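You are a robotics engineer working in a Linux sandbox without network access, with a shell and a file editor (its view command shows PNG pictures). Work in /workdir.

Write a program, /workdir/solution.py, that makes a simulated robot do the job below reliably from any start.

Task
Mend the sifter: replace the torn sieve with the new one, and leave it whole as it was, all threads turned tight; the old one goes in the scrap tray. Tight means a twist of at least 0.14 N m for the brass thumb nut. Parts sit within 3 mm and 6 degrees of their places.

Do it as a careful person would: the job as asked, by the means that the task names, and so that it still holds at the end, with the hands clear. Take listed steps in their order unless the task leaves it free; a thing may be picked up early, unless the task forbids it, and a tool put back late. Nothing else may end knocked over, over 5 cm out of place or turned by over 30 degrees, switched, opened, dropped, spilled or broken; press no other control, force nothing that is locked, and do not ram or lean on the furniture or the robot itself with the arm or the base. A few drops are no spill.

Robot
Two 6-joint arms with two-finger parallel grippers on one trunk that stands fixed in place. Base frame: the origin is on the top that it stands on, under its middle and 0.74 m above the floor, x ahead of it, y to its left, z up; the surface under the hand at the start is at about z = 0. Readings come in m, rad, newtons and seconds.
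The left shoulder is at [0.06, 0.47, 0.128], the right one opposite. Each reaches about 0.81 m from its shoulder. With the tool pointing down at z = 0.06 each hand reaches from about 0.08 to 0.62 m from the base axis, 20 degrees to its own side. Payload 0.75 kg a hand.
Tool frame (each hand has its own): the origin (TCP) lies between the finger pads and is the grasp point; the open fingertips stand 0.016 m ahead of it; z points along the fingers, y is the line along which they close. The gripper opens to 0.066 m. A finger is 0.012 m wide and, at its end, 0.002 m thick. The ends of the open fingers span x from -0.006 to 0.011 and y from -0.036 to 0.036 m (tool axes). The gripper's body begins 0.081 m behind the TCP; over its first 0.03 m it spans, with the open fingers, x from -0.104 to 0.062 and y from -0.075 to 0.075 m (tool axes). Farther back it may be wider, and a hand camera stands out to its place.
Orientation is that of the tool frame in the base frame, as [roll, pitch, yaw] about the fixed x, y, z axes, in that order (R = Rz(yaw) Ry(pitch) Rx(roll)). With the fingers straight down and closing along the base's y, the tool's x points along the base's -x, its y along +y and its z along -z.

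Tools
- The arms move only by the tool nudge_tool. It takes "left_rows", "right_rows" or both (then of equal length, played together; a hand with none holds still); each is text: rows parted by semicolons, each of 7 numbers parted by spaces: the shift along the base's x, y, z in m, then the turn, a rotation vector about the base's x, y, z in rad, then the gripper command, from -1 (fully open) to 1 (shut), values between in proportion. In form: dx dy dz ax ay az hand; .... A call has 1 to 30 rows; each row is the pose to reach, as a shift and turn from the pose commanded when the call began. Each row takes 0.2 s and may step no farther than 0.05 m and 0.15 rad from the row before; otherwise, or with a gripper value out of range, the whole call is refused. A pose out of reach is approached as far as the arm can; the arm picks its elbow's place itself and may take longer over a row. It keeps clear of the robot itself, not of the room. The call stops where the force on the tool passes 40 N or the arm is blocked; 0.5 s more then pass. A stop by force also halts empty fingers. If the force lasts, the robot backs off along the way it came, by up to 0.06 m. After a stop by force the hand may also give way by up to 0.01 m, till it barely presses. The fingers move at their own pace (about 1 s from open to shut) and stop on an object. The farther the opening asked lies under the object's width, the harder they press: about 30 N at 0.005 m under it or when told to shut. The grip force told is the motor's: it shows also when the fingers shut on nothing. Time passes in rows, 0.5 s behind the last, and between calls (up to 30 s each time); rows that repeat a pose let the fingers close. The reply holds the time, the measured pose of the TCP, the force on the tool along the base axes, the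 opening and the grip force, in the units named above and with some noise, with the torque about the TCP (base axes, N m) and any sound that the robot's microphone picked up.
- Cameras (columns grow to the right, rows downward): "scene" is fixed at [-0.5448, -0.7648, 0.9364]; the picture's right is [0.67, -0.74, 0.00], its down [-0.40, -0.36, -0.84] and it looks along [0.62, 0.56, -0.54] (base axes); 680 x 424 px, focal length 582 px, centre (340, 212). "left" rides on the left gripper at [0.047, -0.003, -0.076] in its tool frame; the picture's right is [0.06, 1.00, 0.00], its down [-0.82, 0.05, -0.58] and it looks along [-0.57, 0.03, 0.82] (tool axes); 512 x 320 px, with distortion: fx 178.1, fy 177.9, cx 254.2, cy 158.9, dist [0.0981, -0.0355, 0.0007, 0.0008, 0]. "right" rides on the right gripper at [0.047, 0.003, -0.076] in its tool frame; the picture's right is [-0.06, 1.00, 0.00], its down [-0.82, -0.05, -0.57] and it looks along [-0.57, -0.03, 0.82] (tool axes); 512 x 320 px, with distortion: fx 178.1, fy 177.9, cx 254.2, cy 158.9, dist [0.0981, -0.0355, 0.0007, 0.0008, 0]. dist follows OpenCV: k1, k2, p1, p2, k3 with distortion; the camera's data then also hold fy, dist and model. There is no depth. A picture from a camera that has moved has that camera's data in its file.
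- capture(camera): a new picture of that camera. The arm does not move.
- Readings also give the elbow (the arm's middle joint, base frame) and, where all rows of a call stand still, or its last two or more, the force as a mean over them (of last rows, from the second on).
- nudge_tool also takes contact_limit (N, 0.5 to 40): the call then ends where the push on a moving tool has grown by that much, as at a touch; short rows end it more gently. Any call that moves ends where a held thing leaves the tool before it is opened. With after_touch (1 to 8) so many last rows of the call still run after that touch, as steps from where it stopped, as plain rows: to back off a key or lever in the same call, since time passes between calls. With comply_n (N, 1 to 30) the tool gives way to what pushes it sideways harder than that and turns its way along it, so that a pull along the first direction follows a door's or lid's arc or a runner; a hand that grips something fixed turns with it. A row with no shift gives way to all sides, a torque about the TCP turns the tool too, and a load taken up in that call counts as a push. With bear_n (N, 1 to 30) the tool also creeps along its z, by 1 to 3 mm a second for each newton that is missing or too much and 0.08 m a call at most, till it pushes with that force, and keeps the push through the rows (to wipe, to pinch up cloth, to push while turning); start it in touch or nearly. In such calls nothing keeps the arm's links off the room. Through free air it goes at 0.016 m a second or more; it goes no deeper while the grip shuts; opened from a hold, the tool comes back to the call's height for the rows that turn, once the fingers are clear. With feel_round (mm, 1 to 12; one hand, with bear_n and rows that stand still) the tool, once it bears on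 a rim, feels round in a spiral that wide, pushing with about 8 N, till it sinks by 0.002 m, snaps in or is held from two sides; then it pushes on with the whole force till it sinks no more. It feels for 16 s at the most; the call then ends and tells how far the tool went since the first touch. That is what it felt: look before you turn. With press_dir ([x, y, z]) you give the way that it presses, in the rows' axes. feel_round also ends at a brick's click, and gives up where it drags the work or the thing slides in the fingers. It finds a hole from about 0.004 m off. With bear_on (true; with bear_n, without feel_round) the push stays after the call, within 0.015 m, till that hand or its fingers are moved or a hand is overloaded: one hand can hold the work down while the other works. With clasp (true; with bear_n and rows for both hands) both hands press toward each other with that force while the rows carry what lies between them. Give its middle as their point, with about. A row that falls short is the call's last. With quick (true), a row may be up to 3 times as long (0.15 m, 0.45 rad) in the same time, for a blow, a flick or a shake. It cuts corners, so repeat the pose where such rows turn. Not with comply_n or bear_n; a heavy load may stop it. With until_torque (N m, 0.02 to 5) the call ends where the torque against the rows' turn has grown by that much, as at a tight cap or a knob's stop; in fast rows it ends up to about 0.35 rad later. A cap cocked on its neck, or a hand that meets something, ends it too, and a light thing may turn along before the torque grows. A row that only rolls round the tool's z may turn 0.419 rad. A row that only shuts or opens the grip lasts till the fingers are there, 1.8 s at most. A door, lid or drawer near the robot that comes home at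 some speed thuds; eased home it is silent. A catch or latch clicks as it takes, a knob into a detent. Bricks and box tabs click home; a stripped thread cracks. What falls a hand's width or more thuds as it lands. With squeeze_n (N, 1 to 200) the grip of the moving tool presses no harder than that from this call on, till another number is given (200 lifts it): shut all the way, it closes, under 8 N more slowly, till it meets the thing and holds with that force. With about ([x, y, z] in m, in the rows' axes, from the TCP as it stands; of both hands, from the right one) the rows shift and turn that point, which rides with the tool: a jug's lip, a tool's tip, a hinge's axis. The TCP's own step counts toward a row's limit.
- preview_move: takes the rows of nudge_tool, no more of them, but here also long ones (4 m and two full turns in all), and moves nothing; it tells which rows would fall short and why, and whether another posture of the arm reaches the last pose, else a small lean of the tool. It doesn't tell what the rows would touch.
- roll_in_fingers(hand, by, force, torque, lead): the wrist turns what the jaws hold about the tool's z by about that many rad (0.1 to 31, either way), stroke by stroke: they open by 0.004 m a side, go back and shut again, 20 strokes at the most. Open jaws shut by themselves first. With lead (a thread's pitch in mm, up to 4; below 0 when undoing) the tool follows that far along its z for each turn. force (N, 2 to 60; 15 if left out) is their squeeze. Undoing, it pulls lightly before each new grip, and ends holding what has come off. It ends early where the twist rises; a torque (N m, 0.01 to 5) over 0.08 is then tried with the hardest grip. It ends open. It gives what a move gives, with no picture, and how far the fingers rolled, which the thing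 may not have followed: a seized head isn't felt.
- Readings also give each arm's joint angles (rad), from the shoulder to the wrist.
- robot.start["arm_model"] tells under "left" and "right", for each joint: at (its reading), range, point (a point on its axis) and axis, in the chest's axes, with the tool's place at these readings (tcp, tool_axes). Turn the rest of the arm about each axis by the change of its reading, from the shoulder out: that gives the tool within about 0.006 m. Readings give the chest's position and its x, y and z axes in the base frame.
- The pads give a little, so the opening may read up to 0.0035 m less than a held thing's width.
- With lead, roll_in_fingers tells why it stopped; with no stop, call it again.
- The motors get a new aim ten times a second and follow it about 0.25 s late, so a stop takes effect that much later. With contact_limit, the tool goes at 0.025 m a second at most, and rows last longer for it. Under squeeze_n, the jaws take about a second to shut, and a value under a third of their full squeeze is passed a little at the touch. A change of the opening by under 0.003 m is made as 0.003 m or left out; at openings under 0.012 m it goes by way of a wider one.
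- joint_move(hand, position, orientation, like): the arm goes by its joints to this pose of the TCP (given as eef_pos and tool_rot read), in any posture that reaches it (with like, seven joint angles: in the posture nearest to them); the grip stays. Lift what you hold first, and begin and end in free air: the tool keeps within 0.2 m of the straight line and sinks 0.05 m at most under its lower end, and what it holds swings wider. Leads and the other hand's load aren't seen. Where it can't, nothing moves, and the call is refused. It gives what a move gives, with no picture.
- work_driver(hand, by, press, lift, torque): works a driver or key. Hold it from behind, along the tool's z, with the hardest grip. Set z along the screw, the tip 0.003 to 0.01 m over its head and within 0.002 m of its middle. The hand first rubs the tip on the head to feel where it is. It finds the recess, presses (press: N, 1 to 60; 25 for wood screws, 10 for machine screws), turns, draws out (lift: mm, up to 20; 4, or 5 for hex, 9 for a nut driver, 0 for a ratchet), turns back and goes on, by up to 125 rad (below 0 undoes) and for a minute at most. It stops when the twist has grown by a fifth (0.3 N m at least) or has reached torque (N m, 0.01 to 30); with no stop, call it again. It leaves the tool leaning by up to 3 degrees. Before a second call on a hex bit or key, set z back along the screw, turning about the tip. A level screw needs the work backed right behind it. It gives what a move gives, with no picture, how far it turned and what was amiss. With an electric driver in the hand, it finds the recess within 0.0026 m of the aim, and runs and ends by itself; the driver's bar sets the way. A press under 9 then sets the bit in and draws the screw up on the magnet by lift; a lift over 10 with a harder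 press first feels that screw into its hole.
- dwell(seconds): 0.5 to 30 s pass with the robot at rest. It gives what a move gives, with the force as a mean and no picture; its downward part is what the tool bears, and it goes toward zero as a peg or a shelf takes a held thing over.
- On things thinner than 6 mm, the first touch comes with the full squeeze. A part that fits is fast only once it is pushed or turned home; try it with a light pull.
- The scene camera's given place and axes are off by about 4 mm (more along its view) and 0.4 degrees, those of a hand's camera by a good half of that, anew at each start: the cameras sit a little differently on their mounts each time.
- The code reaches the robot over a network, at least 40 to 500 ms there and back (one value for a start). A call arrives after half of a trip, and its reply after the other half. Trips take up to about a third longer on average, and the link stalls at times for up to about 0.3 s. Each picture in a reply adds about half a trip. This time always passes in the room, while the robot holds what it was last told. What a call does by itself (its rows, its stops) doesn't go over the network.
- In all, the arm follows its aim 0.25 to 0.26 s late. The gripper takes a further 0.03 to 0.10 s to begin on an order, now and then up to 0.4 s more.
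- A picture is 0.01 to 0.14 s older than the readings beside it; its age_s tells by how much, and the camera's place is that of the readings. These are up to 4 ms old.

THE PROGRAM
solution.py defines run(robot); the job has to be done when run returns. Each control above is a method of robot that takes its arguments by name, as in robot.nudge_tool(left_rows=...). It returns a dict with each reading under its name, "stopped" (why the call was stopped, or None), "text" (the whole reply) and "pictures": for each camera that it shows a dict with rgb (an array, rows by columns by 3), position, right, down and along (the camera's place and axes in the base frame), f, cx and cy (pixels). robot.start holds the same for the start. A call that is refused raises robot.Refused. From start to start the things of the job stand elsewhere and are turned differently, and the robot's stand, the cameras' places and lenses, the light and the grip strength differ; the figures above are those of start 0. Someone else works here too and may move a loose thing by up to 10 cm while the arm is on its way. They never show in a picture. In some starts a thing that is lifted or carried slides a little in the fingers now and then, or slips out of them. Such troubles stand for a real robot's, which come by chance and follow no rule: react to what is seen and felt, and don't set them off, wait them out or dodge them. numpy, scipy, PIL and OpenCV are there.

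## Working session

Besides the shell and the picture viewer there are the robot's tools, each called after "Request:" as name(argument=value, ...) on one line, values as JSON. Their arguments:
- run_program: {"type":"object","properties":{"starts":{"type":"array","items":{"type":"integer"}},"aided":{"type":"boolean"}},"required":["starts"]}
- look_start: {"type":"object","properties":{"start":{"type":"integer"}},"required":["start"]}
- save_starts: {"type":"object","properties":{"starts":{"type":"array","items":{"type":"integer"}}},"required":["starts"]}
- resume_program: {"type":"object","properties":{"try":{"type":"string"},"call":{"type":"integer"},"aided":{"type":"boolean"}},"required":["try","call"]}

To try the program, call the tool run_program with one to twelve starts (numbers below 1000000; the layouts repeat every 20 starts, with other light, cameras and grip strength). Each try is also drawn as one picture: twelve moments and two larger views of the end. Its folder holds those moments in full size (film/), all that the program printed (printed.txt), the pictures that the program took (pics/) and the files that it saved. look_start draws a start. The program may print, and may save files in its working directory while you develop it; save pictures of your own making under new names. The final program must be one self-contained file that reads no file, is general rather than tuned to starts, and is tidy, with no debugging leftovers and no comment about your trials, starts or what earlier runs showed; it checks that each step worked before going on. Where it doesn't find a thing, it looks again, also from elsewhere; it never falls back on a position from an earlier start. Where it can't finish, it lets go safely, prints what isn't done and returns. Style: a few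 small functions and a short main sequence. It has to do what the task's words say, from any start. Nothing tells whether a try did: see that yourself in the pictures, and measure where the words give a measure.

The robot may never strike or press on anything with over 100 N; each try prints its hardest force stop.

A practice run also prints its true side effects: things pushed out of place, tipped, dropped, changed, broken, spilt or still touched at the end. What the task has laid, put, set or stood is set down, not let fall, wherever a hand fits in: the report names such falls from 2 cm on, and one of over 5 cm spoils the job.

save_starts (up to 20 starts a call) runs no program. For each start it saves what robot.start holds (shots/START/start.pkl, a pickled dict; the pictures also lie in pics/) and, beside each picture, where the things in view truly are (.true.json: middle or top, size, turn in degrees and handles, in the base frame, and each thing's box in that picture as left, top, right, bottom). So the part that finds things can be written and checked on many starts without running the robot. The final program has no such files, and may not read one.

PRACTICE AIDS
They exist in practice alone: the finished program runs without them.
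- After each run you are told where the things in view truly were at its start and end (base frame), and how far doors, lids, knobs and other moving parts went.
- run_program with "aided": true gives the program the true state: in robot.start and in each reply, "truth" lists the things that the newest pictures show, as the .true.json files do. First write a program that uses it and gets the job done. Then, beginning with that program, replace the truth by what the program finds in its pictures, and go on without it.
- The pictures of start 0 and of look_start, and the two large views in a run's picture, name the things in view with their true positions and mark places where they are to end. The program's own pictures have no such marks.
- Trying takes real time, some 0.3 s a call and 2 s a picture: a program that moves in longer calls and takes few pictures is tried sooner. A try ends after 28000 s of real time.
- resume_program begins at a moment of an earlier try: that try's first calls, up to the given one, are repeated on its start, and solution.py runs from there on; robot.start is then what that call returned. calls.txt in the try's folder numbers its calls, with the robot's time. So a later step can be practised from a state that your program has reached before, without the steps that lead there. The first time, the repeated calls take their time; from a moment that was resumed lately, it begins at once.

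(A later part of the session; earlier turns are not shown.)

View /workdir/tmp/a.png

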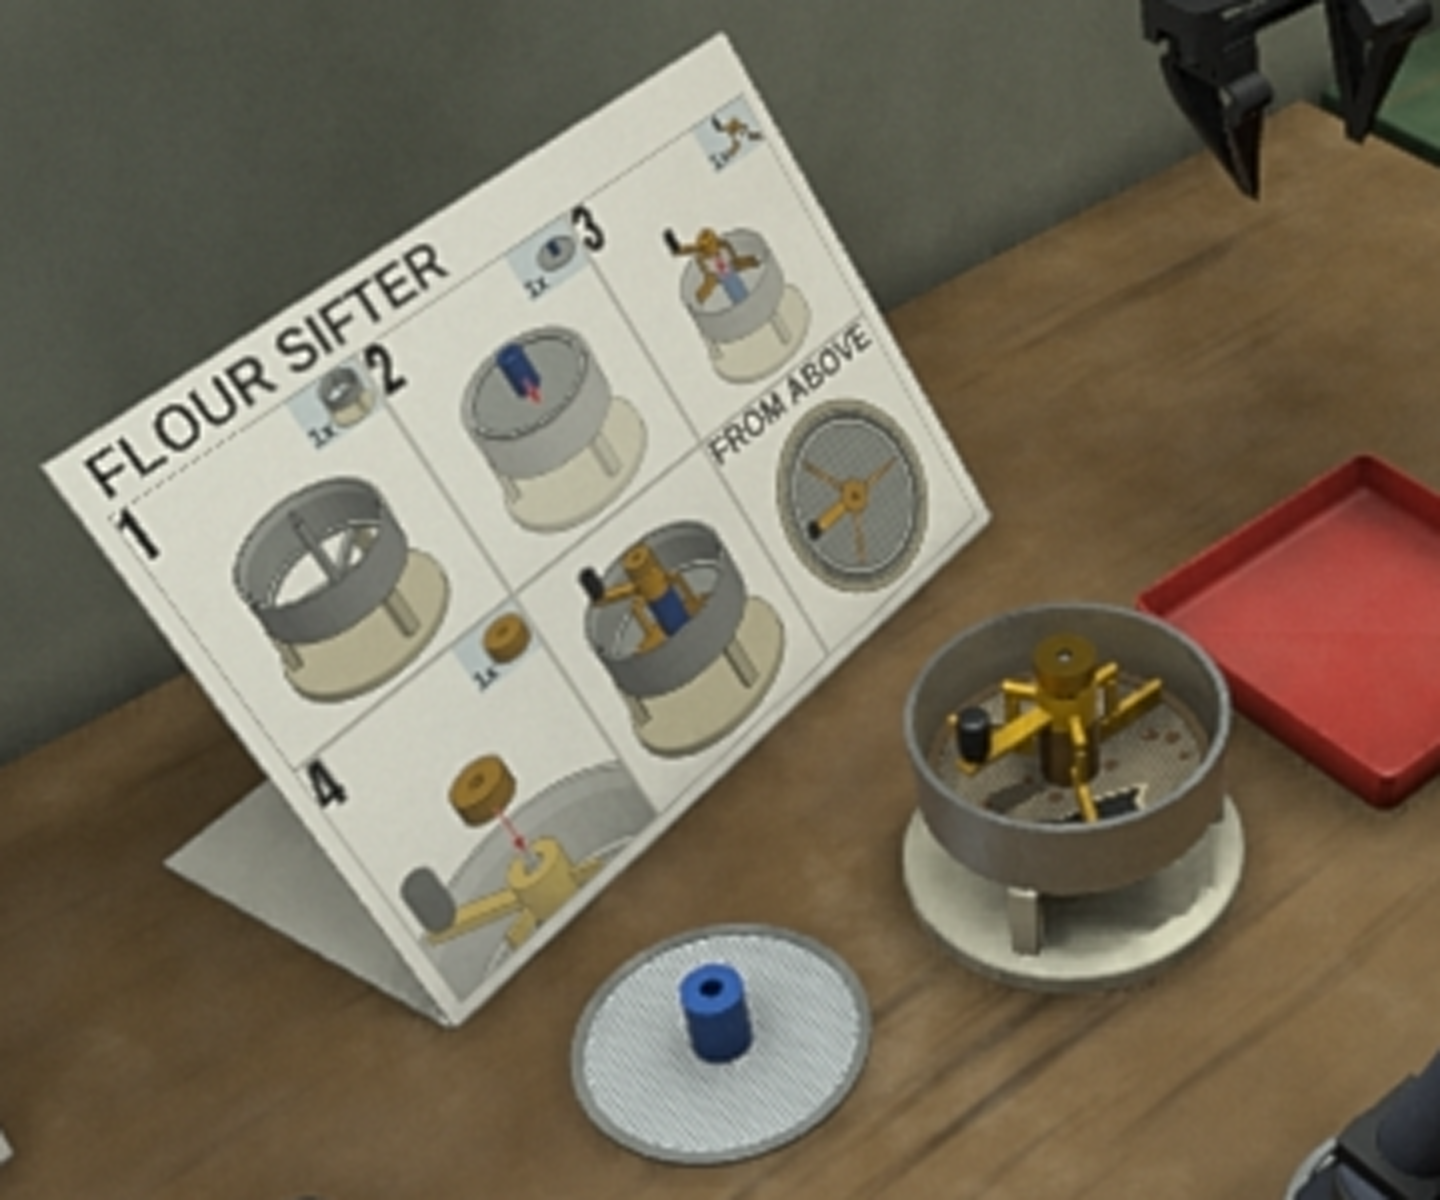

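View /workdir/tmp/scenes12.png

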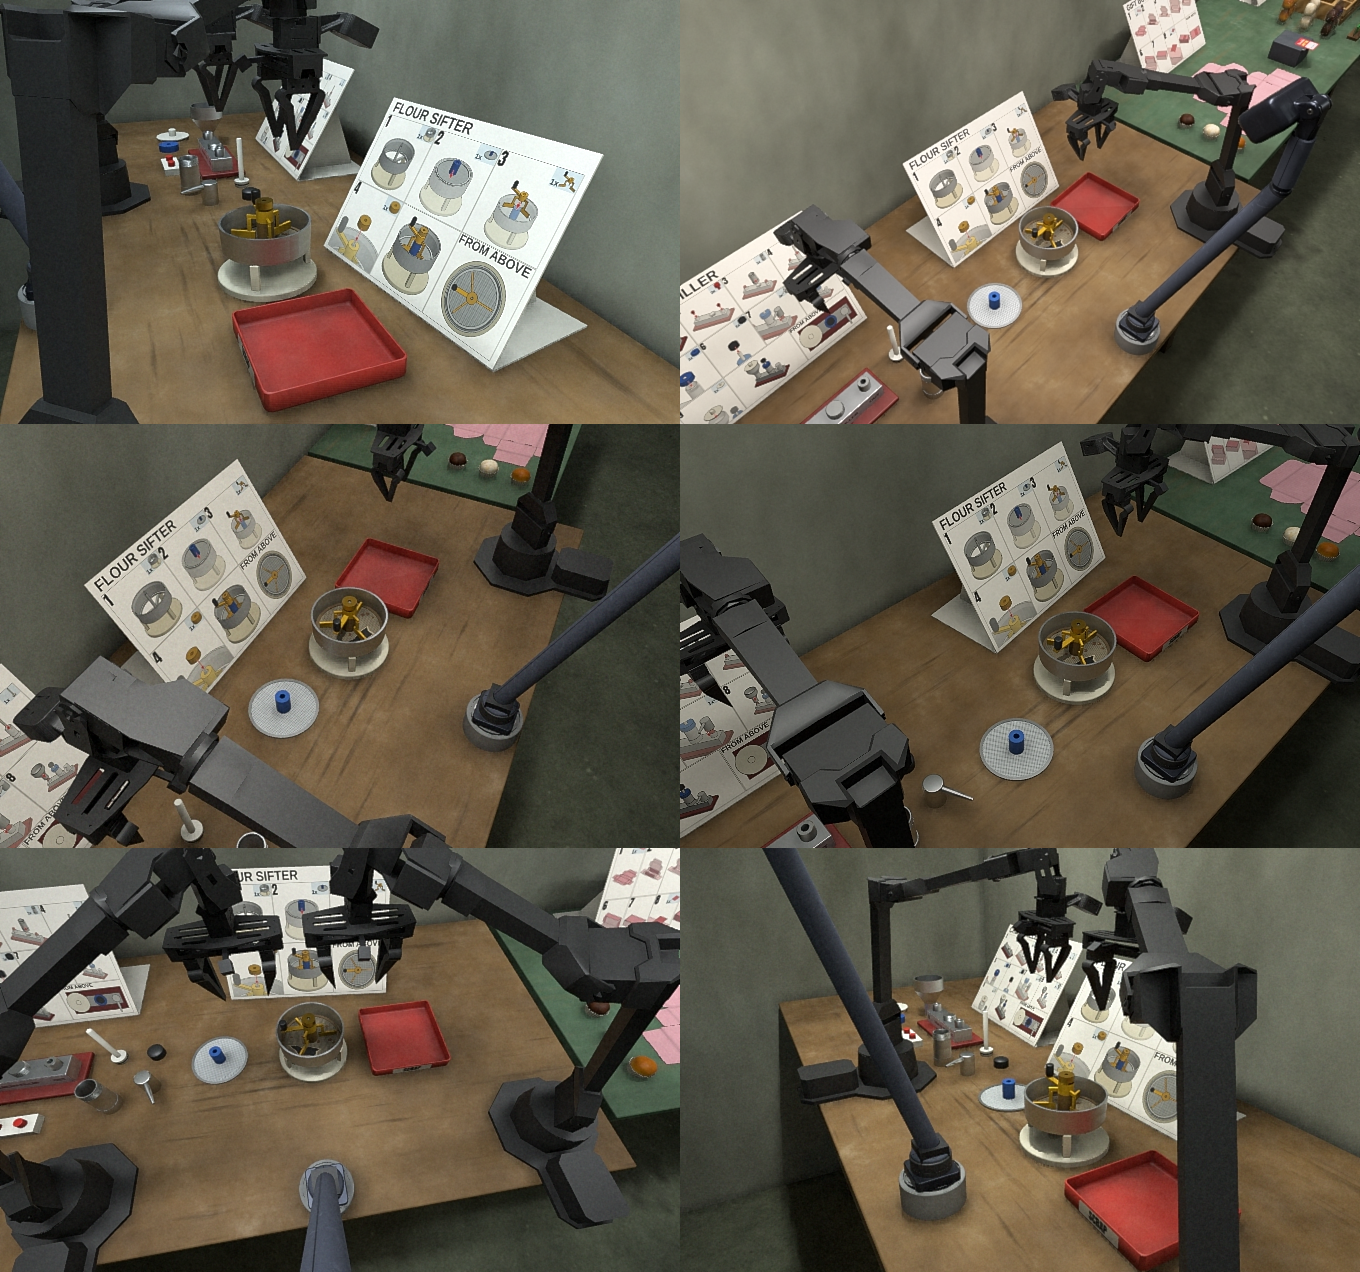

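```bash
cd /workdir; python3 -c "
import cv2,numpy as np,json
ims=[]
for i in (3,6,9,16):
    ims.append(np.hstack([cv2.imread(f'shots/{i}/pics/000_{c}.png') for c in ('left','right')]))
cv2.imwrite('tmp/a.png',np.vstack(ims))
import pickle
for i in range(20):
    d=pickle.load(open(f'shots/{i}/start.pkl','rb'))
    from scipy.spatial.transform import Rotation as R
    for h in ('left','right'):
        p=d['pictures'][h]
        Rt=R.from_euler('xyz',d[h+'_tool_rot']).as_matrix()
        Rc=np.array([p['right'],p['down'],p['along']]).T
        print(i,h,np.round(Rt.T@(p['position']-d[h+'_eef_pos']),4),np.round(R.from_matrix(Rt.T@Rc).as_euler('xyz',degrees=True),1),p['rgb'].shape,p['f'],p.get('fy'),p['cx'],p['cy'],p.get('dist'),p.get('model'))
    p=d['pictures']['scene']; print('   scene',p['rgb'].shape,p['f'],p['cx'],p['cy'],p.get('dist'))
"
```

```text
0 left [ 0.0471 -0.003  -0.0754] [-35.2  -0.1  86.7] (320, 512, 3) 178.1 177.9 254.2 158.9 [ 0.0981 -0.0355  0.0007  0.0008  0.    ] radial
0 right [ 0.0475  0.0033 -0.0754] [-35.2  -0.   93.5] (320, 512, 3) 178.1 177.9 254.2 158.9 [ 0.0981 -0.0355  0.0007  0.0008  0.    ] radial
   scene (424, 680, 3) 582.5 340.0 212.0 None
1 left [ 0.0477 -0.0032 -0.0752] [-35.1   0.   86.7] (320, 512, 3) 178.1 177.9 254.2 158.9 [ 0.0981 -0.0355  0.0007  0.0008  0.    ] radial
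1 right [ 0.0469  0.0035 -0.0753] [-35.1   0.   93.5] (320, 512, 3) 178.1 177.9 254.2 158.9 [ 0.0981 -0.0355  0.0007  0.0008  0.    ] radial
   scene (424, 680, 3) 582.5 340.0 212.0 None
2 left [ 0.0467 -0.002  -0.0753] [-35.1   0.1  86.5] (320, 512, 3) 178.1 177.9 254.2 158.9 [ 0.0981 -0.0355  0.0007  0.0008  0.    ] radial
2 right [ 0.0465  0.0027 -0.0755] [-35.2   0.1  93.3] (320, 512, 3) 178.1 177.9 254.2 158.9 [ 0.0981 -0.0355  0.0007  0.0008  0.    ] radial
   scene (424, 680, 3) 582.5 340.0 212.0 None
3 left [ 0.0468 -0.0034 -0.075 ] [-35.1   0.   86.5] (320, 512, 3) 178.1 177.9 254.2 158.9 [ 0.0981 -0.0355  0.0007  0.0008  0.    ] radial
3 right [ 0.0475  0.0029 -0.0751] [-35.1  -0.   93.5] (320, 512, 3) 178.1 177.9 254.2 158.9 [ 0.0981 -0.0355  0.0007  0.0008  0.    ] radial
   scene (424, 680, 3) 581.7 340.0 212.0 None
4 left [ 0.0469 -0.0032 -0.0753] [-35.1   0.1  86.5] (320, 512, 3) 178.1 177.9 254.2 158.9 [ 0.0981 -0.0355  0.0007  0.0008  0.    ] radial
4 right [ 0.0474  0.003  -0.0752] [-35.1   0.1  93.4] (320, 512, 3) 178.1 177.9 254.2 158.9 [ 0.0981 -0.0355  0.0007  0.0008  0.    ] radial
   scene (424, 680, 3) 582.5 340.0 212.0 None
5 left [ 0.0466 -0.0024 -0.0749] [-35.1  -0.1  86.4] (320, 512, 3) 178.1 177.9 254.2 158.9 [ 0.0981 -0.0355  0.0007  0.0008  0.    ] radial
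5 right [ 0.0465  0.0021 -0.0752] [-35.1  -0.1  93.3] (320, 512, 3) 178.1 177.9 254.2 158.9 [ 0.0981 -0.0355  0.0007  0.0008  0.    ] radial
   scene (424, 680, 3) 582.5 340.0 212.0 None
6 left [ 0.0478 -0.0028 -0.0751] [-35.1   0.   86.6] (320, 512, 3) 178.1 177.9 254.2 158.9 [ 0.0981 -0.0355  0.0007  0.0008  0.    ] radial
6 right [ 0.0467  0.0032 -0.0755] [-35.    0.   93.4] (320, 512, 3) 178.1 177.9 254.2 158.9 [ 0.0981 -0.0355  0.0007  0.0008  0.    ] radial
   scene (424, 680, 3) 582.5 340.0 212.0 None
7 left [ 0.0472 -0.0026 -0.075 ] [-35.   -0.   86.6] (320, 512, 3) 178.1 177.9 254.2 158.9 [ 0.0981 -0.0355  0.0007  0.0008  0.    ] radial
7 right [ 0.0465  0.0029 -0.0756] [-35.   -0.   93.4] (320, 512, 3) 178.1 177.9 254.2 158.9 [ 0.0981 -0.0355  0.0007  0.0008  0.    ] radial
   scene (424, 680, 3) 582.5 340.0 212.0 None
8 left [ 0.0464 -0.0034 -0.0751] [-35.1   0.   86.6] (320, 512, 3) 178.1 177.9 254.2 158.9 [ 0.0981 -0.0355  0.0007  0.0008  0.    ] radial
8 right [ 0.0479  0.0027 -0.0751] [-35.1  -0.   93.4] (320, 512, 3) 178.1 177.9 254.2 158.9 [ 0.0981 -0.0355  0.0007  0.0008  0.    ] radial
   scene (424, 680, 3) 543.5 340.0 212.0 None
9 left [ 0.046  -0.0031 -0.0751] [-35.1   0.   86.6] (320, 512, 3) 178.1 177.9 254.2 158.9 [ 0.0981 -0.0355  0.0007  0.0008  0.    ] radial
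9 right [ 0.0475  0.0022 -0.0753] [-35.1  -0.   93.5] (320, 512, 3) 178.1 177.9 254.2 158.9 [ 0.0981 -0.0355  0.0007  0.0008  0.    ] radial
   scene (424, 680, 3) 582.5 340.0 212.0 None
10 left [ 0.0475 -0.0031 -0.075 ] [-35.1  -0.1  86.6] (320, 512, 3) 178.1 177.9 254.2 158.9 [ 0.0981 -0.0355  0.0007  0.0008  0.    ] radial
10 right [ 0.0472  0.0034 -0.0754] [-35.1  -0.1  93.4] (320, 512, 3) 178.1 177.9 254.2 158.9 [ 0.0981 -0.0355  0.0007  0.0008  0.    ] radial
   scene (424, 680, 3) 568.7 340.0 212.0 None
11 left [ 0.0475 -0.0025 -0.0748] [-35.2   0.   86.5] (320, 512, 3) 178.1 177.9 254.2 158.9 [ 0.0981 -0.0355  0.0007  0.0008  0.    ] radial
11 right [ 0.0462  0.0031 -0.0753] [-35.1   0.   93.4] (320, 512, 3) 178.1 177.9 254.2 158.9 [ 0.0981 -0.0355  0.0007  0.0008  0.    ] radial
   scene (424, 680, 3) 582.5 340.0 212.0 None
12 left [ 0.0472 -0.0029 -0.0753] [-35.    0.1  86.6] (320, 512, 3) 178.1 177.9 254.2 158.9 [ 0.0981 -0.0355  0.0007  0.0008  0.    ] radial
12 right [ 0.0466  0.0027 -0.0754] [-35.1   0.1  93.5] (320, 512, 3) 178.1 177.9 254.2 158.9 [ 0.0981 -0.0355  0.0007  0.0008  0.    ] radial
   scene (424, 680, 3) 555.2 340.0 212.0 None
13 left [ 0.0475 -0.0031 -0.0753] [-35.1  -0.1  86.5] (320, 512, 3) 178.1 177.9 254.2 158.9 [ 0.0981 -0.0355  0.0007  0.0008  0.    ] radial
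13 right [ 0.0468  0.0032 -0.0756] [-35.   -0.1  93.5] (320, 512, 3) 178.1 177.9 254.2 158.9 [ 0.0981 -0.0355  0.0007  0.0008  0.    ] radial
   scene (424, 680, 3) 582.5 340.0 212.0 None
14 left [ 0.0474 -0.0022 -0.0752] [-35.1  -0.   86.6] (320, 512, 3) 178.1 177.9 254.2 158.9 [ 0.0981 -0.0355  0.0007  0.0008  0.    ] radial
14 right [ 0.0465  0.0025 -0.0753] [-35.1   0.   93.5] (320, 512, 3) 178.1 177.9 254.2 158.9 [ 0.0981 -0.0355  0.0007  0.0008  0.    ] radial
   scene (424, 680, 3) 563.8 340.0 212.0 None
15 left [ 0.0477 -0.0026 -0.0752] [-35.2   0.1  86.6] (320, 512, 3) 178.1 177.9 254.2 158.9 [ 0.0981 -0.0355  0.0007  0.0008  0.    ] radial
15 right [ 0.0463  0.0037 -0.0754] [-35.1   0.1  93.5] (320, 512, 3) 178.1 177.9 254.2 158.9 [ 0.0981 -0.0355  0.0007  0.0008  0.    ] radial
   scene (424, 680, 3) 582.5 340.0 212.0 None
16 left [ 0.0464 -0.0032 -0.0753] [-35.1   0.   86.6] (320, 512, 3) 178.1 177.9 254.2 158.9 [ 0.0981 -0.0355  0.0007  0.0008  0.    ] radial
16 right [ 0.048   0.0026 -0.0755] [-35.1   0.   93.4] (320, 512, 3) 178.1 177.9 254.2 158.9 [ 0.0981 -0.0355  0.0007  0.0008  0.    ] radial
   scene (424, 680, 3) 313.7 340.0 212.0 None
17 left [ 0.0466 -0.0024 -0.0753] [-35.    0.1  86.6] (320, 512, 3) 178.1 177.9 254.2 158.9 [ 0.0981 -0.0355  0.0007  0.0008  0.    ] radial
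17 right [ 0.0468  0.0025 -0.0752] [-35.    0.1  93.6] (320, 512, 3) 178.1 177.9 254.2 158.9 [ 0.0981 -0.0355  0.0007  0.0008  0.    ] radial
   scene (424, 680, 3) 513.8 340.0 212.0 None
18 left [ 0.0466 -0.0036 -0.0751] [-35.   -0.   86.6] (320, 512, 3) 178.1 177.9 254.2 158.9 [ 0.0981 -0.0355  0.0007  0.0008  0.    ] radial
18 right [ 0.0476  0.0028 -0.0753] [-35.   -0.1  93.5] (320, 512, 3) 178.1 177.9 254.2 158.9 [ 0.0981 -0.0355  0.0007  0.0008  0.    ] radial
   scene (424, 680, 3) 582.5 340.0 212.0 None
19 left [ 0.0473 -0.0032 -0.0753] [-35.1  -0.   86.5] (320, 512, 3) 178.1 177.9 254.2 158.9 [ 0.0981 -0.0355  0.0007  0.0008  0.    ] radial
19 right [ 0.047   0.0032 -0.0754] [-35.1  -0.1  93.4] (320, 512, 3) 178.1 177.9 254.2 158.9 [ 0.0981 -0.0355  0.0007  0.0008  0.    ] radial
   scene (424, 680, 3) 582.5 340.0 212.0 None
```

View /workdir/tmp/a.png

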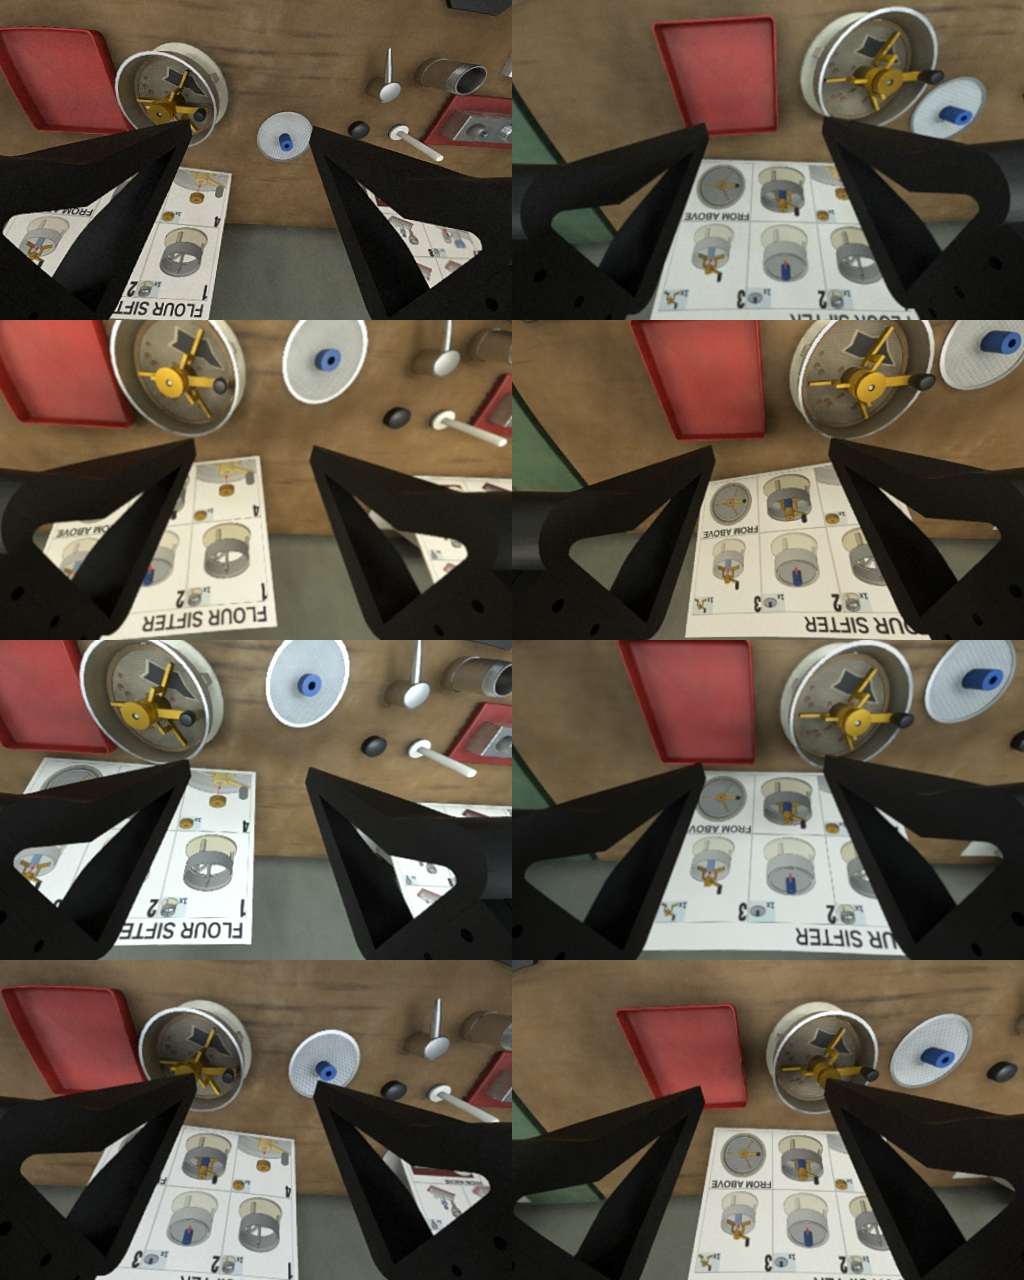

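```bash
cd /workdir; cat > solution.py <<'EOF'
import numpy as np, pickle, os, sys, time
from scipy.spatial.transform import Rotation as Rot
LOG=[]
def rows(dp,dr,g,step=0.03,n=None):
    n=n or int(max(1,np.ceil(np.linalg.norm(dp)/step),np.ceil(np.linalg.norm(dr)/0.12)))
    return ';'.join(' '.join('%.5f'%v for v in [*(np.array(dp)*k/n),*(np.array(dr)*k/n),g]) for k in range(1,n+1))
def pose(r,h): return np.array(r[h+'_eef_pos']),Rot.from_euler('xyz',r[h+'_tool_rot'])
def run(robot):
    print(os.getcwd(),os.listdir('.'),[a for a in dir(robot) if a[0]!='_'])
    r=robot.start
    print(r.get('truth'))
    h='left'
    p,R=pose(r,h)
    st=[t for t in r['truth'] if t['name']=='sifter stand'][0]['centre']
    D=Rot.from_euler('xyz',[np.pi,0,np.pi])
    first=True
    for off,yaw in [((0.03,0,0.25),0),((0.0,0,0.2),0),((0.0,0,0.17),0),((0.04,0,0.17),0),((0.0,0,0.17),0),((0,0.03,0.17),0),((0.0,0,0.17),0),((0.0,0,0.17),-1.0),((0.03,-0.04,0.17),-1.0),((0,0,0.17),-2.0),((0,0,0.17),1.0),((0,0,0.17),0.0)]:
        q=np.array([st[0],st[1],0])+off; Q=Rot.from_euler('z',yaw)*D
        r=robot.nudge_tool(**{h+'_rows':rows(q-p,(Q*R.inv()).as_rotvec(),-1)})
        p,R=q,Q
        if first: print(r['text'], list(r), list(r['pictures'])); first=False
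        pm,Rm=pose(r,h)
        print(r['clock'],off,yaw,np.round(pm-p,4),np.round((Rm*R.inv()).as_rotvec(degrees=True),2),r[h+'_wrist_force'],r[h+'_wrist_torque'],r['stopped'],list(r['pictures']))
        r=robot.capture(camera=h)
        pm,Rm=pose(r,h)
        print('   ',r['clock'],np.round(pm-p,4),np.round((Rm*R.inv()).as_rotvec(degrees=True),2),r[h+'_joint angles'])
        LOG.append(r)
    print(r['text'])
    pickle.dump(LOG,open('log.pkl','wb'))
EOF
```

```text
(no output)
```

Request:
run_program(starts=[0], aided=true)

```text
start 0: the program crashed; ended at 2 s after 2 calls; force stops 0; side effects: none; picture: runs/002_start0/film.png
truly, at the start (base frame, m): new sieve middle [0.241, 0.305, 0.02], turned 139.0 degrees; yellow sweeper middle [0.315, 0.092, 0.104], turned -90.0 degrees; brass thumb nut middle [0.315, 0.09, 0.132], turned -90.0 degrees; torn sieve middle [0.315, 0.09, 0.084], turned -90.0 degrees; scrap tray top [0.32, -0.13, 0.004], turned -90.0 degrees; sifter stand middle [0.315, 0.09, 0.068], turned -90.0 degrees; filling nozzle middle [0.261, 0.454, 0.025], turned -65.0 degrees; leaflet middle [0.533, 0.085, 0.133], turned -90.0 degrees; black push cap middle [0.375, 0.465, 0.011], turned -90.0 degrees; white piston middle [0.375, 0.55, 0.059], turned -90.0 degrees; pump barrel middle [0.255, 0.55, 0.043], turned -90.0 degrees; gift box left inner wall middle [0.195, -0.761, 0.001], turned to 0.0 degrees (shut 90.0, open 0.0)
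truly, at the end (base frame, m): new sieve middle [0.241, 0.305, 0.02], turned 139.0 degrees; yellow sweeper middle [0.315, 0.092, 0.104], turned -90.0 degrees; brass thumb nut middle [0.315, 0.09, 0.132], turned -90.0 degrees; torn sieve middle [0.315, 0.09, 0.084], turned -90.0 degrees; scrap tray top [0.32, -0.13, 0.004], turned -90.0 degrees; sifter stand middle [0.315, 0.09, 0.068], turned -90.0 degrees; leaflet middle [0.533, 0.085, 0.133], turned -90.0 degrees; scrap tray middle [0.32, -0.13, 0.015], turned -90.0 degrees; filling nozzle middle [0.261, 0.454, 0.025], turned -65.0 degrees; black push cap middle [0.375, 0.465, 0.011], turned -90.0 degrees; gift box left inner wall middle [0.195, -0.761, 0.001], turned to 0.0 degrees (shut 90.0, open 0.0)
truly, parts that move: gift box left inner wall turns from 90 (shut) to 0 (open) degrees: 0 at the start, 0 to 0 on the way, 0 at the end
lack push cap', 'centre': [0.375, 0.465, 0.011], 'size': [0.038, 0.038, 0.022], 'yaw': -90.0, 'tilt': 0, 'foot_top_z': [0.0, 0.022]}, {'name': 'white piston', 'centre': [0.375, 0.55, 0.059], 'size': [0.035, 0.035, 0.118], 'yaw': -90.0, 'tilt': 0, 'foot_top_z': [0.0, 0.118]}, {'name': 'pump barrel', 'centre': [0.255, 0.55, 0.043], 'size': [0.047, 0.047, 0.085], 'yaw': -90.0, 'tilt': 0, 'foot_top_z': [0.0, 0.085]}, {'name': 'gift box left inner wall', 'centre': [0.195, -0.761, 0.001], 'handles': [[0.195, -0.741, 0.001]], 'moves': 'turns', 'axis': [1.0, 0.0, 0.0], 'pivot': [0.195, -0.788, 0.001], 'now': 0.0, 'shut_open': [90.0, 0.0]}]
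clock: 1.9
left_eef_pos: [0.3448, 0.0935, 0.2486]
left_tool_rot: [3.138, -0.002, 3.14]
left_wrist_force: [-2.4, 4.2, -3.7]
left_wrist_torque: [-0.01, 0.03, -0.09]
left_width: 0.066
left_finger_force: 0.1
left_joint angles: [0.923, 0.443, 0.0, 0.876, 0.0, 1.826, 0.92]
left_elbow: [0.1701, 0.3249, 0.3742]
right_eef_pos: [0.2999, -0.4691, 0.324]
right_tool_rot: [-3.14, -0.019, -3.133]
right_wrist_force: [-0.4, -1.0, -0.1]
right_wrist_torque: [-0.01, -0.04, 0.0]
right_width: 0.066
right_finger_force: 0.1
right_joint angles: [0.005, -0.333, 0.0, 1.59, -0.002, 1.904, -0.005]
right_elbow: [0.0181, -0.4699, 0.431]
left joints allow a turn about the tool's z of: [3.84, -2.094]
chest position: [-0.0001, 0.0, 0.128]
chest axes: [[1.0, 0.0, 0.0], [0.0, 1.0, 0.0], [0.0, 0.0, 1.0]] ['stopped', 'text', 'clock', 'left_eef_pos', 'left_tool_rot', 'left_wrist_force', 'left_wrist_torque', 'left_width', 'left_finger_force', 'left_joint angles', 'left_elbow', 'right_eef_pos', 'right_tool_rot', 'right_wrist_force', 'right_wrist_torque', 'right_width', 'right_finger_force', 'right_joint angles', 'right_elbow', "left joints allow a turn about the tool's z of", 'chest position', 'chest axes', 'truth', 'pictures'] []
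1.9 (0.03, 0, 0.25) 0 [-0.0002  0.0035 -0.0014] [ 0.21  0.11 -0.09] [-2.4, 4.2, -3.7] [-0.01, 0.03, -0.09] None []
Traceback (most recent call last):
  File "solution.py", line 25, in run
    pm,Rm=pose(r,h)
          ~~~~^^^^^
  File "solution.py", line 7, in pose
    def pose(r,h): return np.array(r[h+'_eef_pos']),Rot.from_euler('xyz',r[h+'_tool_rot'])
                                   ~^^^^^^^^^^^^^^
KeyError: 'left_eef_pos'
```

```bash
cd /workdir; head -c 600 runs/002_start0/printed.txt; ls runs/002_start0; cat runs/002_start0/calls.txt | cut -c1-300
python3 - <<'EOF'
s=open('solution.py').read()
s=s.replace("""        r=robot.capture(camera=h)
        pm,Rm=pose(r,h)
        print('   ',r['clock'],np.round(pm-p,4),np.round((Rm*R.inv()).as_rotvec(degrees=True),2),r[h+'_joint angles'])
        LOG.append(r)
    print(r['text'])
""","""        c=robot.capture(camera=h)
        r2=robot.dwell(seconds=0.5)
        pm,Rm=pose(r2,h)
        print('   ',r2['clock'],np.round(pm-p,4),np.round((Rm*R.inv()).as_rotvec(degrees=True),2),r2[h+'_joint angles'])
        LOG.append((r,c,r2))
    print(c['text'],list(c))
""").replace("    print(r.get('truth'))\n","").replace("        if first: print(r['text'], list(r), list(r['pictures'])); first=False\n","")
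open('solution.py','w').write(s)
EOF
```

```text
/workdir/runs/002_start0 ['.link', 'solution.py', 'printed.txt', 'pics'] ['Refused', 'start']
[{'name': 'new sieve', 'centre': [0.241, 0.305, 0.02], 'size': [0.133, 0.133, 0.04], 'yaw': 139.0, 'tilt': 0, 'foot_top_z': [0.0, 0.04]}, {'name': 'yellow sweeper', 'centre': [0.315, 0.092, 0.104], 'size': [0.12, 0.102, 0.068], 'yaw': -90.0, 'tilt': 0, 'foot_top_z': [0.07, 0.138]}, {'name': 'brass thumb nut', 'centre': [0.315, 0.09, 0.132], 'size': [0.028, 0.028, 0.014], 'yaw': -90.0, 'tilt': 0, 'foot_top_z': [0.125, 0.139]}, {'name': 'torn sieve', 'centre': [0.315, 0.09, 0.084], 'size': [0.133, 0.133calls.txt
film
film.png
pics
printed.txt
solution.py
1 1.9 s nudge_tool
2 2.2 s capture
```

Request:
run_program(starts=[0], aided=true)

```text
start 0: the program ran to its end; ended at 44 s after 36 calls; force stops 0; side effects: none; picture: runs/003_start0/film.png
truly, at the start (base frame, m): new sieve middle [0.241, 0.305, 0.02], turned 139.0 degrees; yellow sweeper middle [0.315, 0.092, 0.104], turned -90.0 degrees; brass thumb nut middle [0.315, 0.09, 0.132], turned -90.0 degrees; torn sieve middle [0.315, 0.09, 0.084], turned -90.0 degrees; scrap tray top [0.32, -0.13, 0.004], turned -90.0 degrees; sifter stand middle [0.315, 0.09, 0.068], turned -90.0 degrees; filling nozzle middle [0.261, 0.454, 0.025], turned -65.0 degrees; leaflet middle [0.533, 0.085, 0.133], turned -90.0 degrees; black push cap middle [0.375, 0.465, 0.011], turned -90.0 degrees; white piston middle [0.375, 0.55, 0.059], turned -90.0 degrees; pump barrel middle [0.255, 0.55, 0.043], turned -90.0 degrees; gift box left inner wall middle [0.195, -0.761, 0.001], turned to 0.0 degrees (shut 90.0, open 0.0)
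truly, at the end (base frame, m): new sieve middle [0.241, 0.305, 0.02], turned 139.0 degrees; yellow sweeper middle [0.315, 0.092, 0.104], turned -90.0 degrees; brass thumb nut middle [0.315, 0.09, 0.132], turned -90.0 degrees; torn sieve middle [0.315, 0.09, 0.084], turned -90.0 degrees; scrap tray top [0.32, -0.13, 0.004], turned -90.0 degrees; sifter stand middle [0.315, 0.09, 0.068], turned -90.0 degrees; leaflet middle [0.533, 0.085, 0.133], turned -90.0 degrees; scrap tray middle [0.32, -0.13, 0.015], turned -90.0 degrees; filling nozzle middle [0.261, 0.454, 0.025], turned -65.0 degrees; black push cap middle [0.375, 0.465, 0.011], turned -90.0 degrees; gift box left inner wall middle [0.195, -0.761, 0.001], turned to 0.0 degrees (shut 90.0, open 0.0)
truly, parts that move: gift box left inner wall turns from 90 (shut) to 0 (open) degrees: 0 at the start, 0 to 0 on the way, 0 at the end
] [ 0.09 -0.   -0.09] [0.925, 0.447, 0.0, 0.869, -0.002, 1.827, 0.922]
4.8 (0.0, 0, 0.2) 0 [ 0.0007 -0.0008 -0.0086] [0.78 0.29 0.03] [1.9, -4.0, 1.0] [-0.04, 0.06, -0.08] None []
    6.5 [ 0.0004 -0.0004 -0.0088] [ 0.72  0.29 -0.04] [0.981, 0.358, 0.0, 1.203, -0.002, 1.595, 0.979]
7.5 (0.0, 0, 0.17) 0 [-0.0008  0.0008 -0.0071] [ 0.72  0.17 -0.04] [2.2, -4.2, 1.0] [0.03, 0.04, -0.05] None []
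    9.2 [-0.0012  0.0011 -0.0078] [ 0.61  0.17 -0.03] [0.981, 0.354, 0.0, 1.307, -0.002, 1.492, 0.981]
10.4 (0.04, 0, 0.17) 0 [-0.0062  0.0029 -0.0035] [0.32 0.   0.32] [-3.8, 4.1, -1.4] [-0.03, -0.04, 0.05] None []
    12.2 [-0.0059  0.0025 -0.003 ] [ 0.32 -0.11  0.21] [0.918, 0.419, 0.0, 1.189, -0.003, 1.538, 0.92]
13.4 (0.0, 0, 0.17) 0 [ 0.0006  0.0004 -0.0087] [ 0.66  0.29 -0.09] [2.4, -3.5, 0.7] [0.02, 0.02, -0.01] None []
    15.1 [ 0.0004  0.0007 -0.0089] [ 0.66  0.29 -0.09] [0.979, 0.36, 0.0, 1.302, -0.002, 1.494, 0.977]
16.1 (0, 0.03, 0.17) 0 [-0.0035 -0.0012 -0.0057] [0.61 0.23 0.2 ] [2.9, -4.4, 0.9] [0.03, 0.03, 0.05] None []
    17.8 [-0.0037 -0.0004 -0.0063] [0.61 0.23 0.2 ] [0.949, 0.264, 0.0, 1.436, -0.003, 1.452, 0.953]
18.8 (0.0, 0, 0.17) 0 [-0.0031  0.004  -0.0019] [ 0.21 -0.11 -0.09] [-2.1, 2.5, -1.0] [-0.01, -0.02, -0.05] None []
    20.6 [-0.0027  0.0033 -0.0018] [ 0.21 -0.11 -0.09] [0.983, 0.335, 0.0, 1.316, -0.003, 1.494, 0.981]
23.2 (0.0, 0, 0.17) -1.0 [-0.0037  0.0027 -0.0023] [0.01 0.73 0.37] [-2.8, 3.1, -1.7] [-0.06, 0.01, 0.03] None []
    24.9 [-0.0035  0.0025 -0.0021] [0.25 0.88 0.08] [0.979, 0.342, 0.0, 1.304, 0.01, 1.506, -0.023]
26.2 (0.03, -0.04, 0.17) -1.0 [-0.0039  0.003  -0.0043] [ 0.06  0.96 -0.03] [-3.1, 4.3, -2.7] [0.02, -0.03, 0.03] None []
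    27.9 [-0.0034  0.0025 -0.0036] [ 0.01  0.93 -0.03] [0.972, 0.543, 0.0, 0.99, 0.012, 1.62, -0.028]
30.5 (0, 0, 0.17) -2.0 [ 0.0002 -0.0003 -0.0093] [1.24 2.05 0.49] [3.0, -5.0, 1.0] [0.02, 0.02, 0.06] None []
    32.2 [ 0.     -0.0001 -0.0095] [1.25 2.05 0.32] [0.972, 0.38, 0.0, 1.272, 0.016, 1.527, -1.023]
38.1 (0, 0, 0.17) 1.0 [ 0.0002  0.0047 -0.0084] [ 1.96  0.08 -0.06] [-1.6, 0.7, -1.9] [-0.07, 0.01, -0.03] None []
    39.9 [ 0.0003  0.0042 -0.0077] [ 1.89 -0.02 -0.12] [0.983, 0.358, 0.0, 1.299, -0.017, 1.511, 1.981]
42.5 (0, 0, 0.17) 0.0 [ 0.      0.0004 -0.0078] [ 0.84 -0.11  0.21] [3.3, -4.0, 0.9] [0.05, 0.02, 0.02] None []
    44.2 [-0.0001  0.0005 -0.0078] [ 0.84 -0.11  0.09] [0.983, 0.356, 0.0, 1.304, -0.007, 1.492, 0.984]
taken ['stopped', 'text', 'taken', 'truth', 'pictures']
```

```bash
cd /workdir; ls runs/003_start0/pics | head -8; cat > mont.py <<'EOF'
import cv2,numpy as np,sys,glob
def montage(ims,cols,path,scale=1):
    ims=[cv2.resize(i,None,fx=scale,fy=scale,interpolation=cv2.INTER_CUBIC if scale>1 else cv2.INTER_AREA) if scale!=1 else i for i in ims]
    h=max(i.shape[0] for i in ims); w=max(i.shape[1] for i in ims)
    ims=[cv2.copyMakeBorder(i,0,h-i.shape[0],0,w-i.shape[1],cv2.BORDER_CONSTANT) for i in ims]
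    while len(ims)%cols: ims.append(np.zeros_like(ims[0]))
    cv2.imwrite(path,np.vstack([np.hstack(ims[i:i+cols]) for i in range(0,len(ims),cols)]))
if __name__=='__main__':
    cols=int(sys.argv[1]); sc=float(sys.argv[2]); ims=[]
    for f in sys.argv[3:]:
        im=cv2.imread(f); cv2.putText(im,f.split('/')[-1][:-4],(2,im.shape[0]-6),0,0.5,(0,255,0),1); ims.append(im)
    montage(ims,cols,'tmp/a.png',sc)
EOF
python3 -c "
import pickle,mont
L=pickle.load(open('runs/003_start0/log.pkl','rb'))
mont.montage([c['pictures']['left']['rgb'][...,::-1] for r,c,r2 in L],3,'tmp/a.png')
mont.montage([L[i][1]['pictures']['left']['rgb'][:200,100:420,::-1] for i in (2,3)],1,'tmp/b.png',3.5)
"
```

```text
000_left.json
000_left.png
000_right.json
000_right.png
000_scene.json
000_scene.png
002_left.json
002_left.png
```

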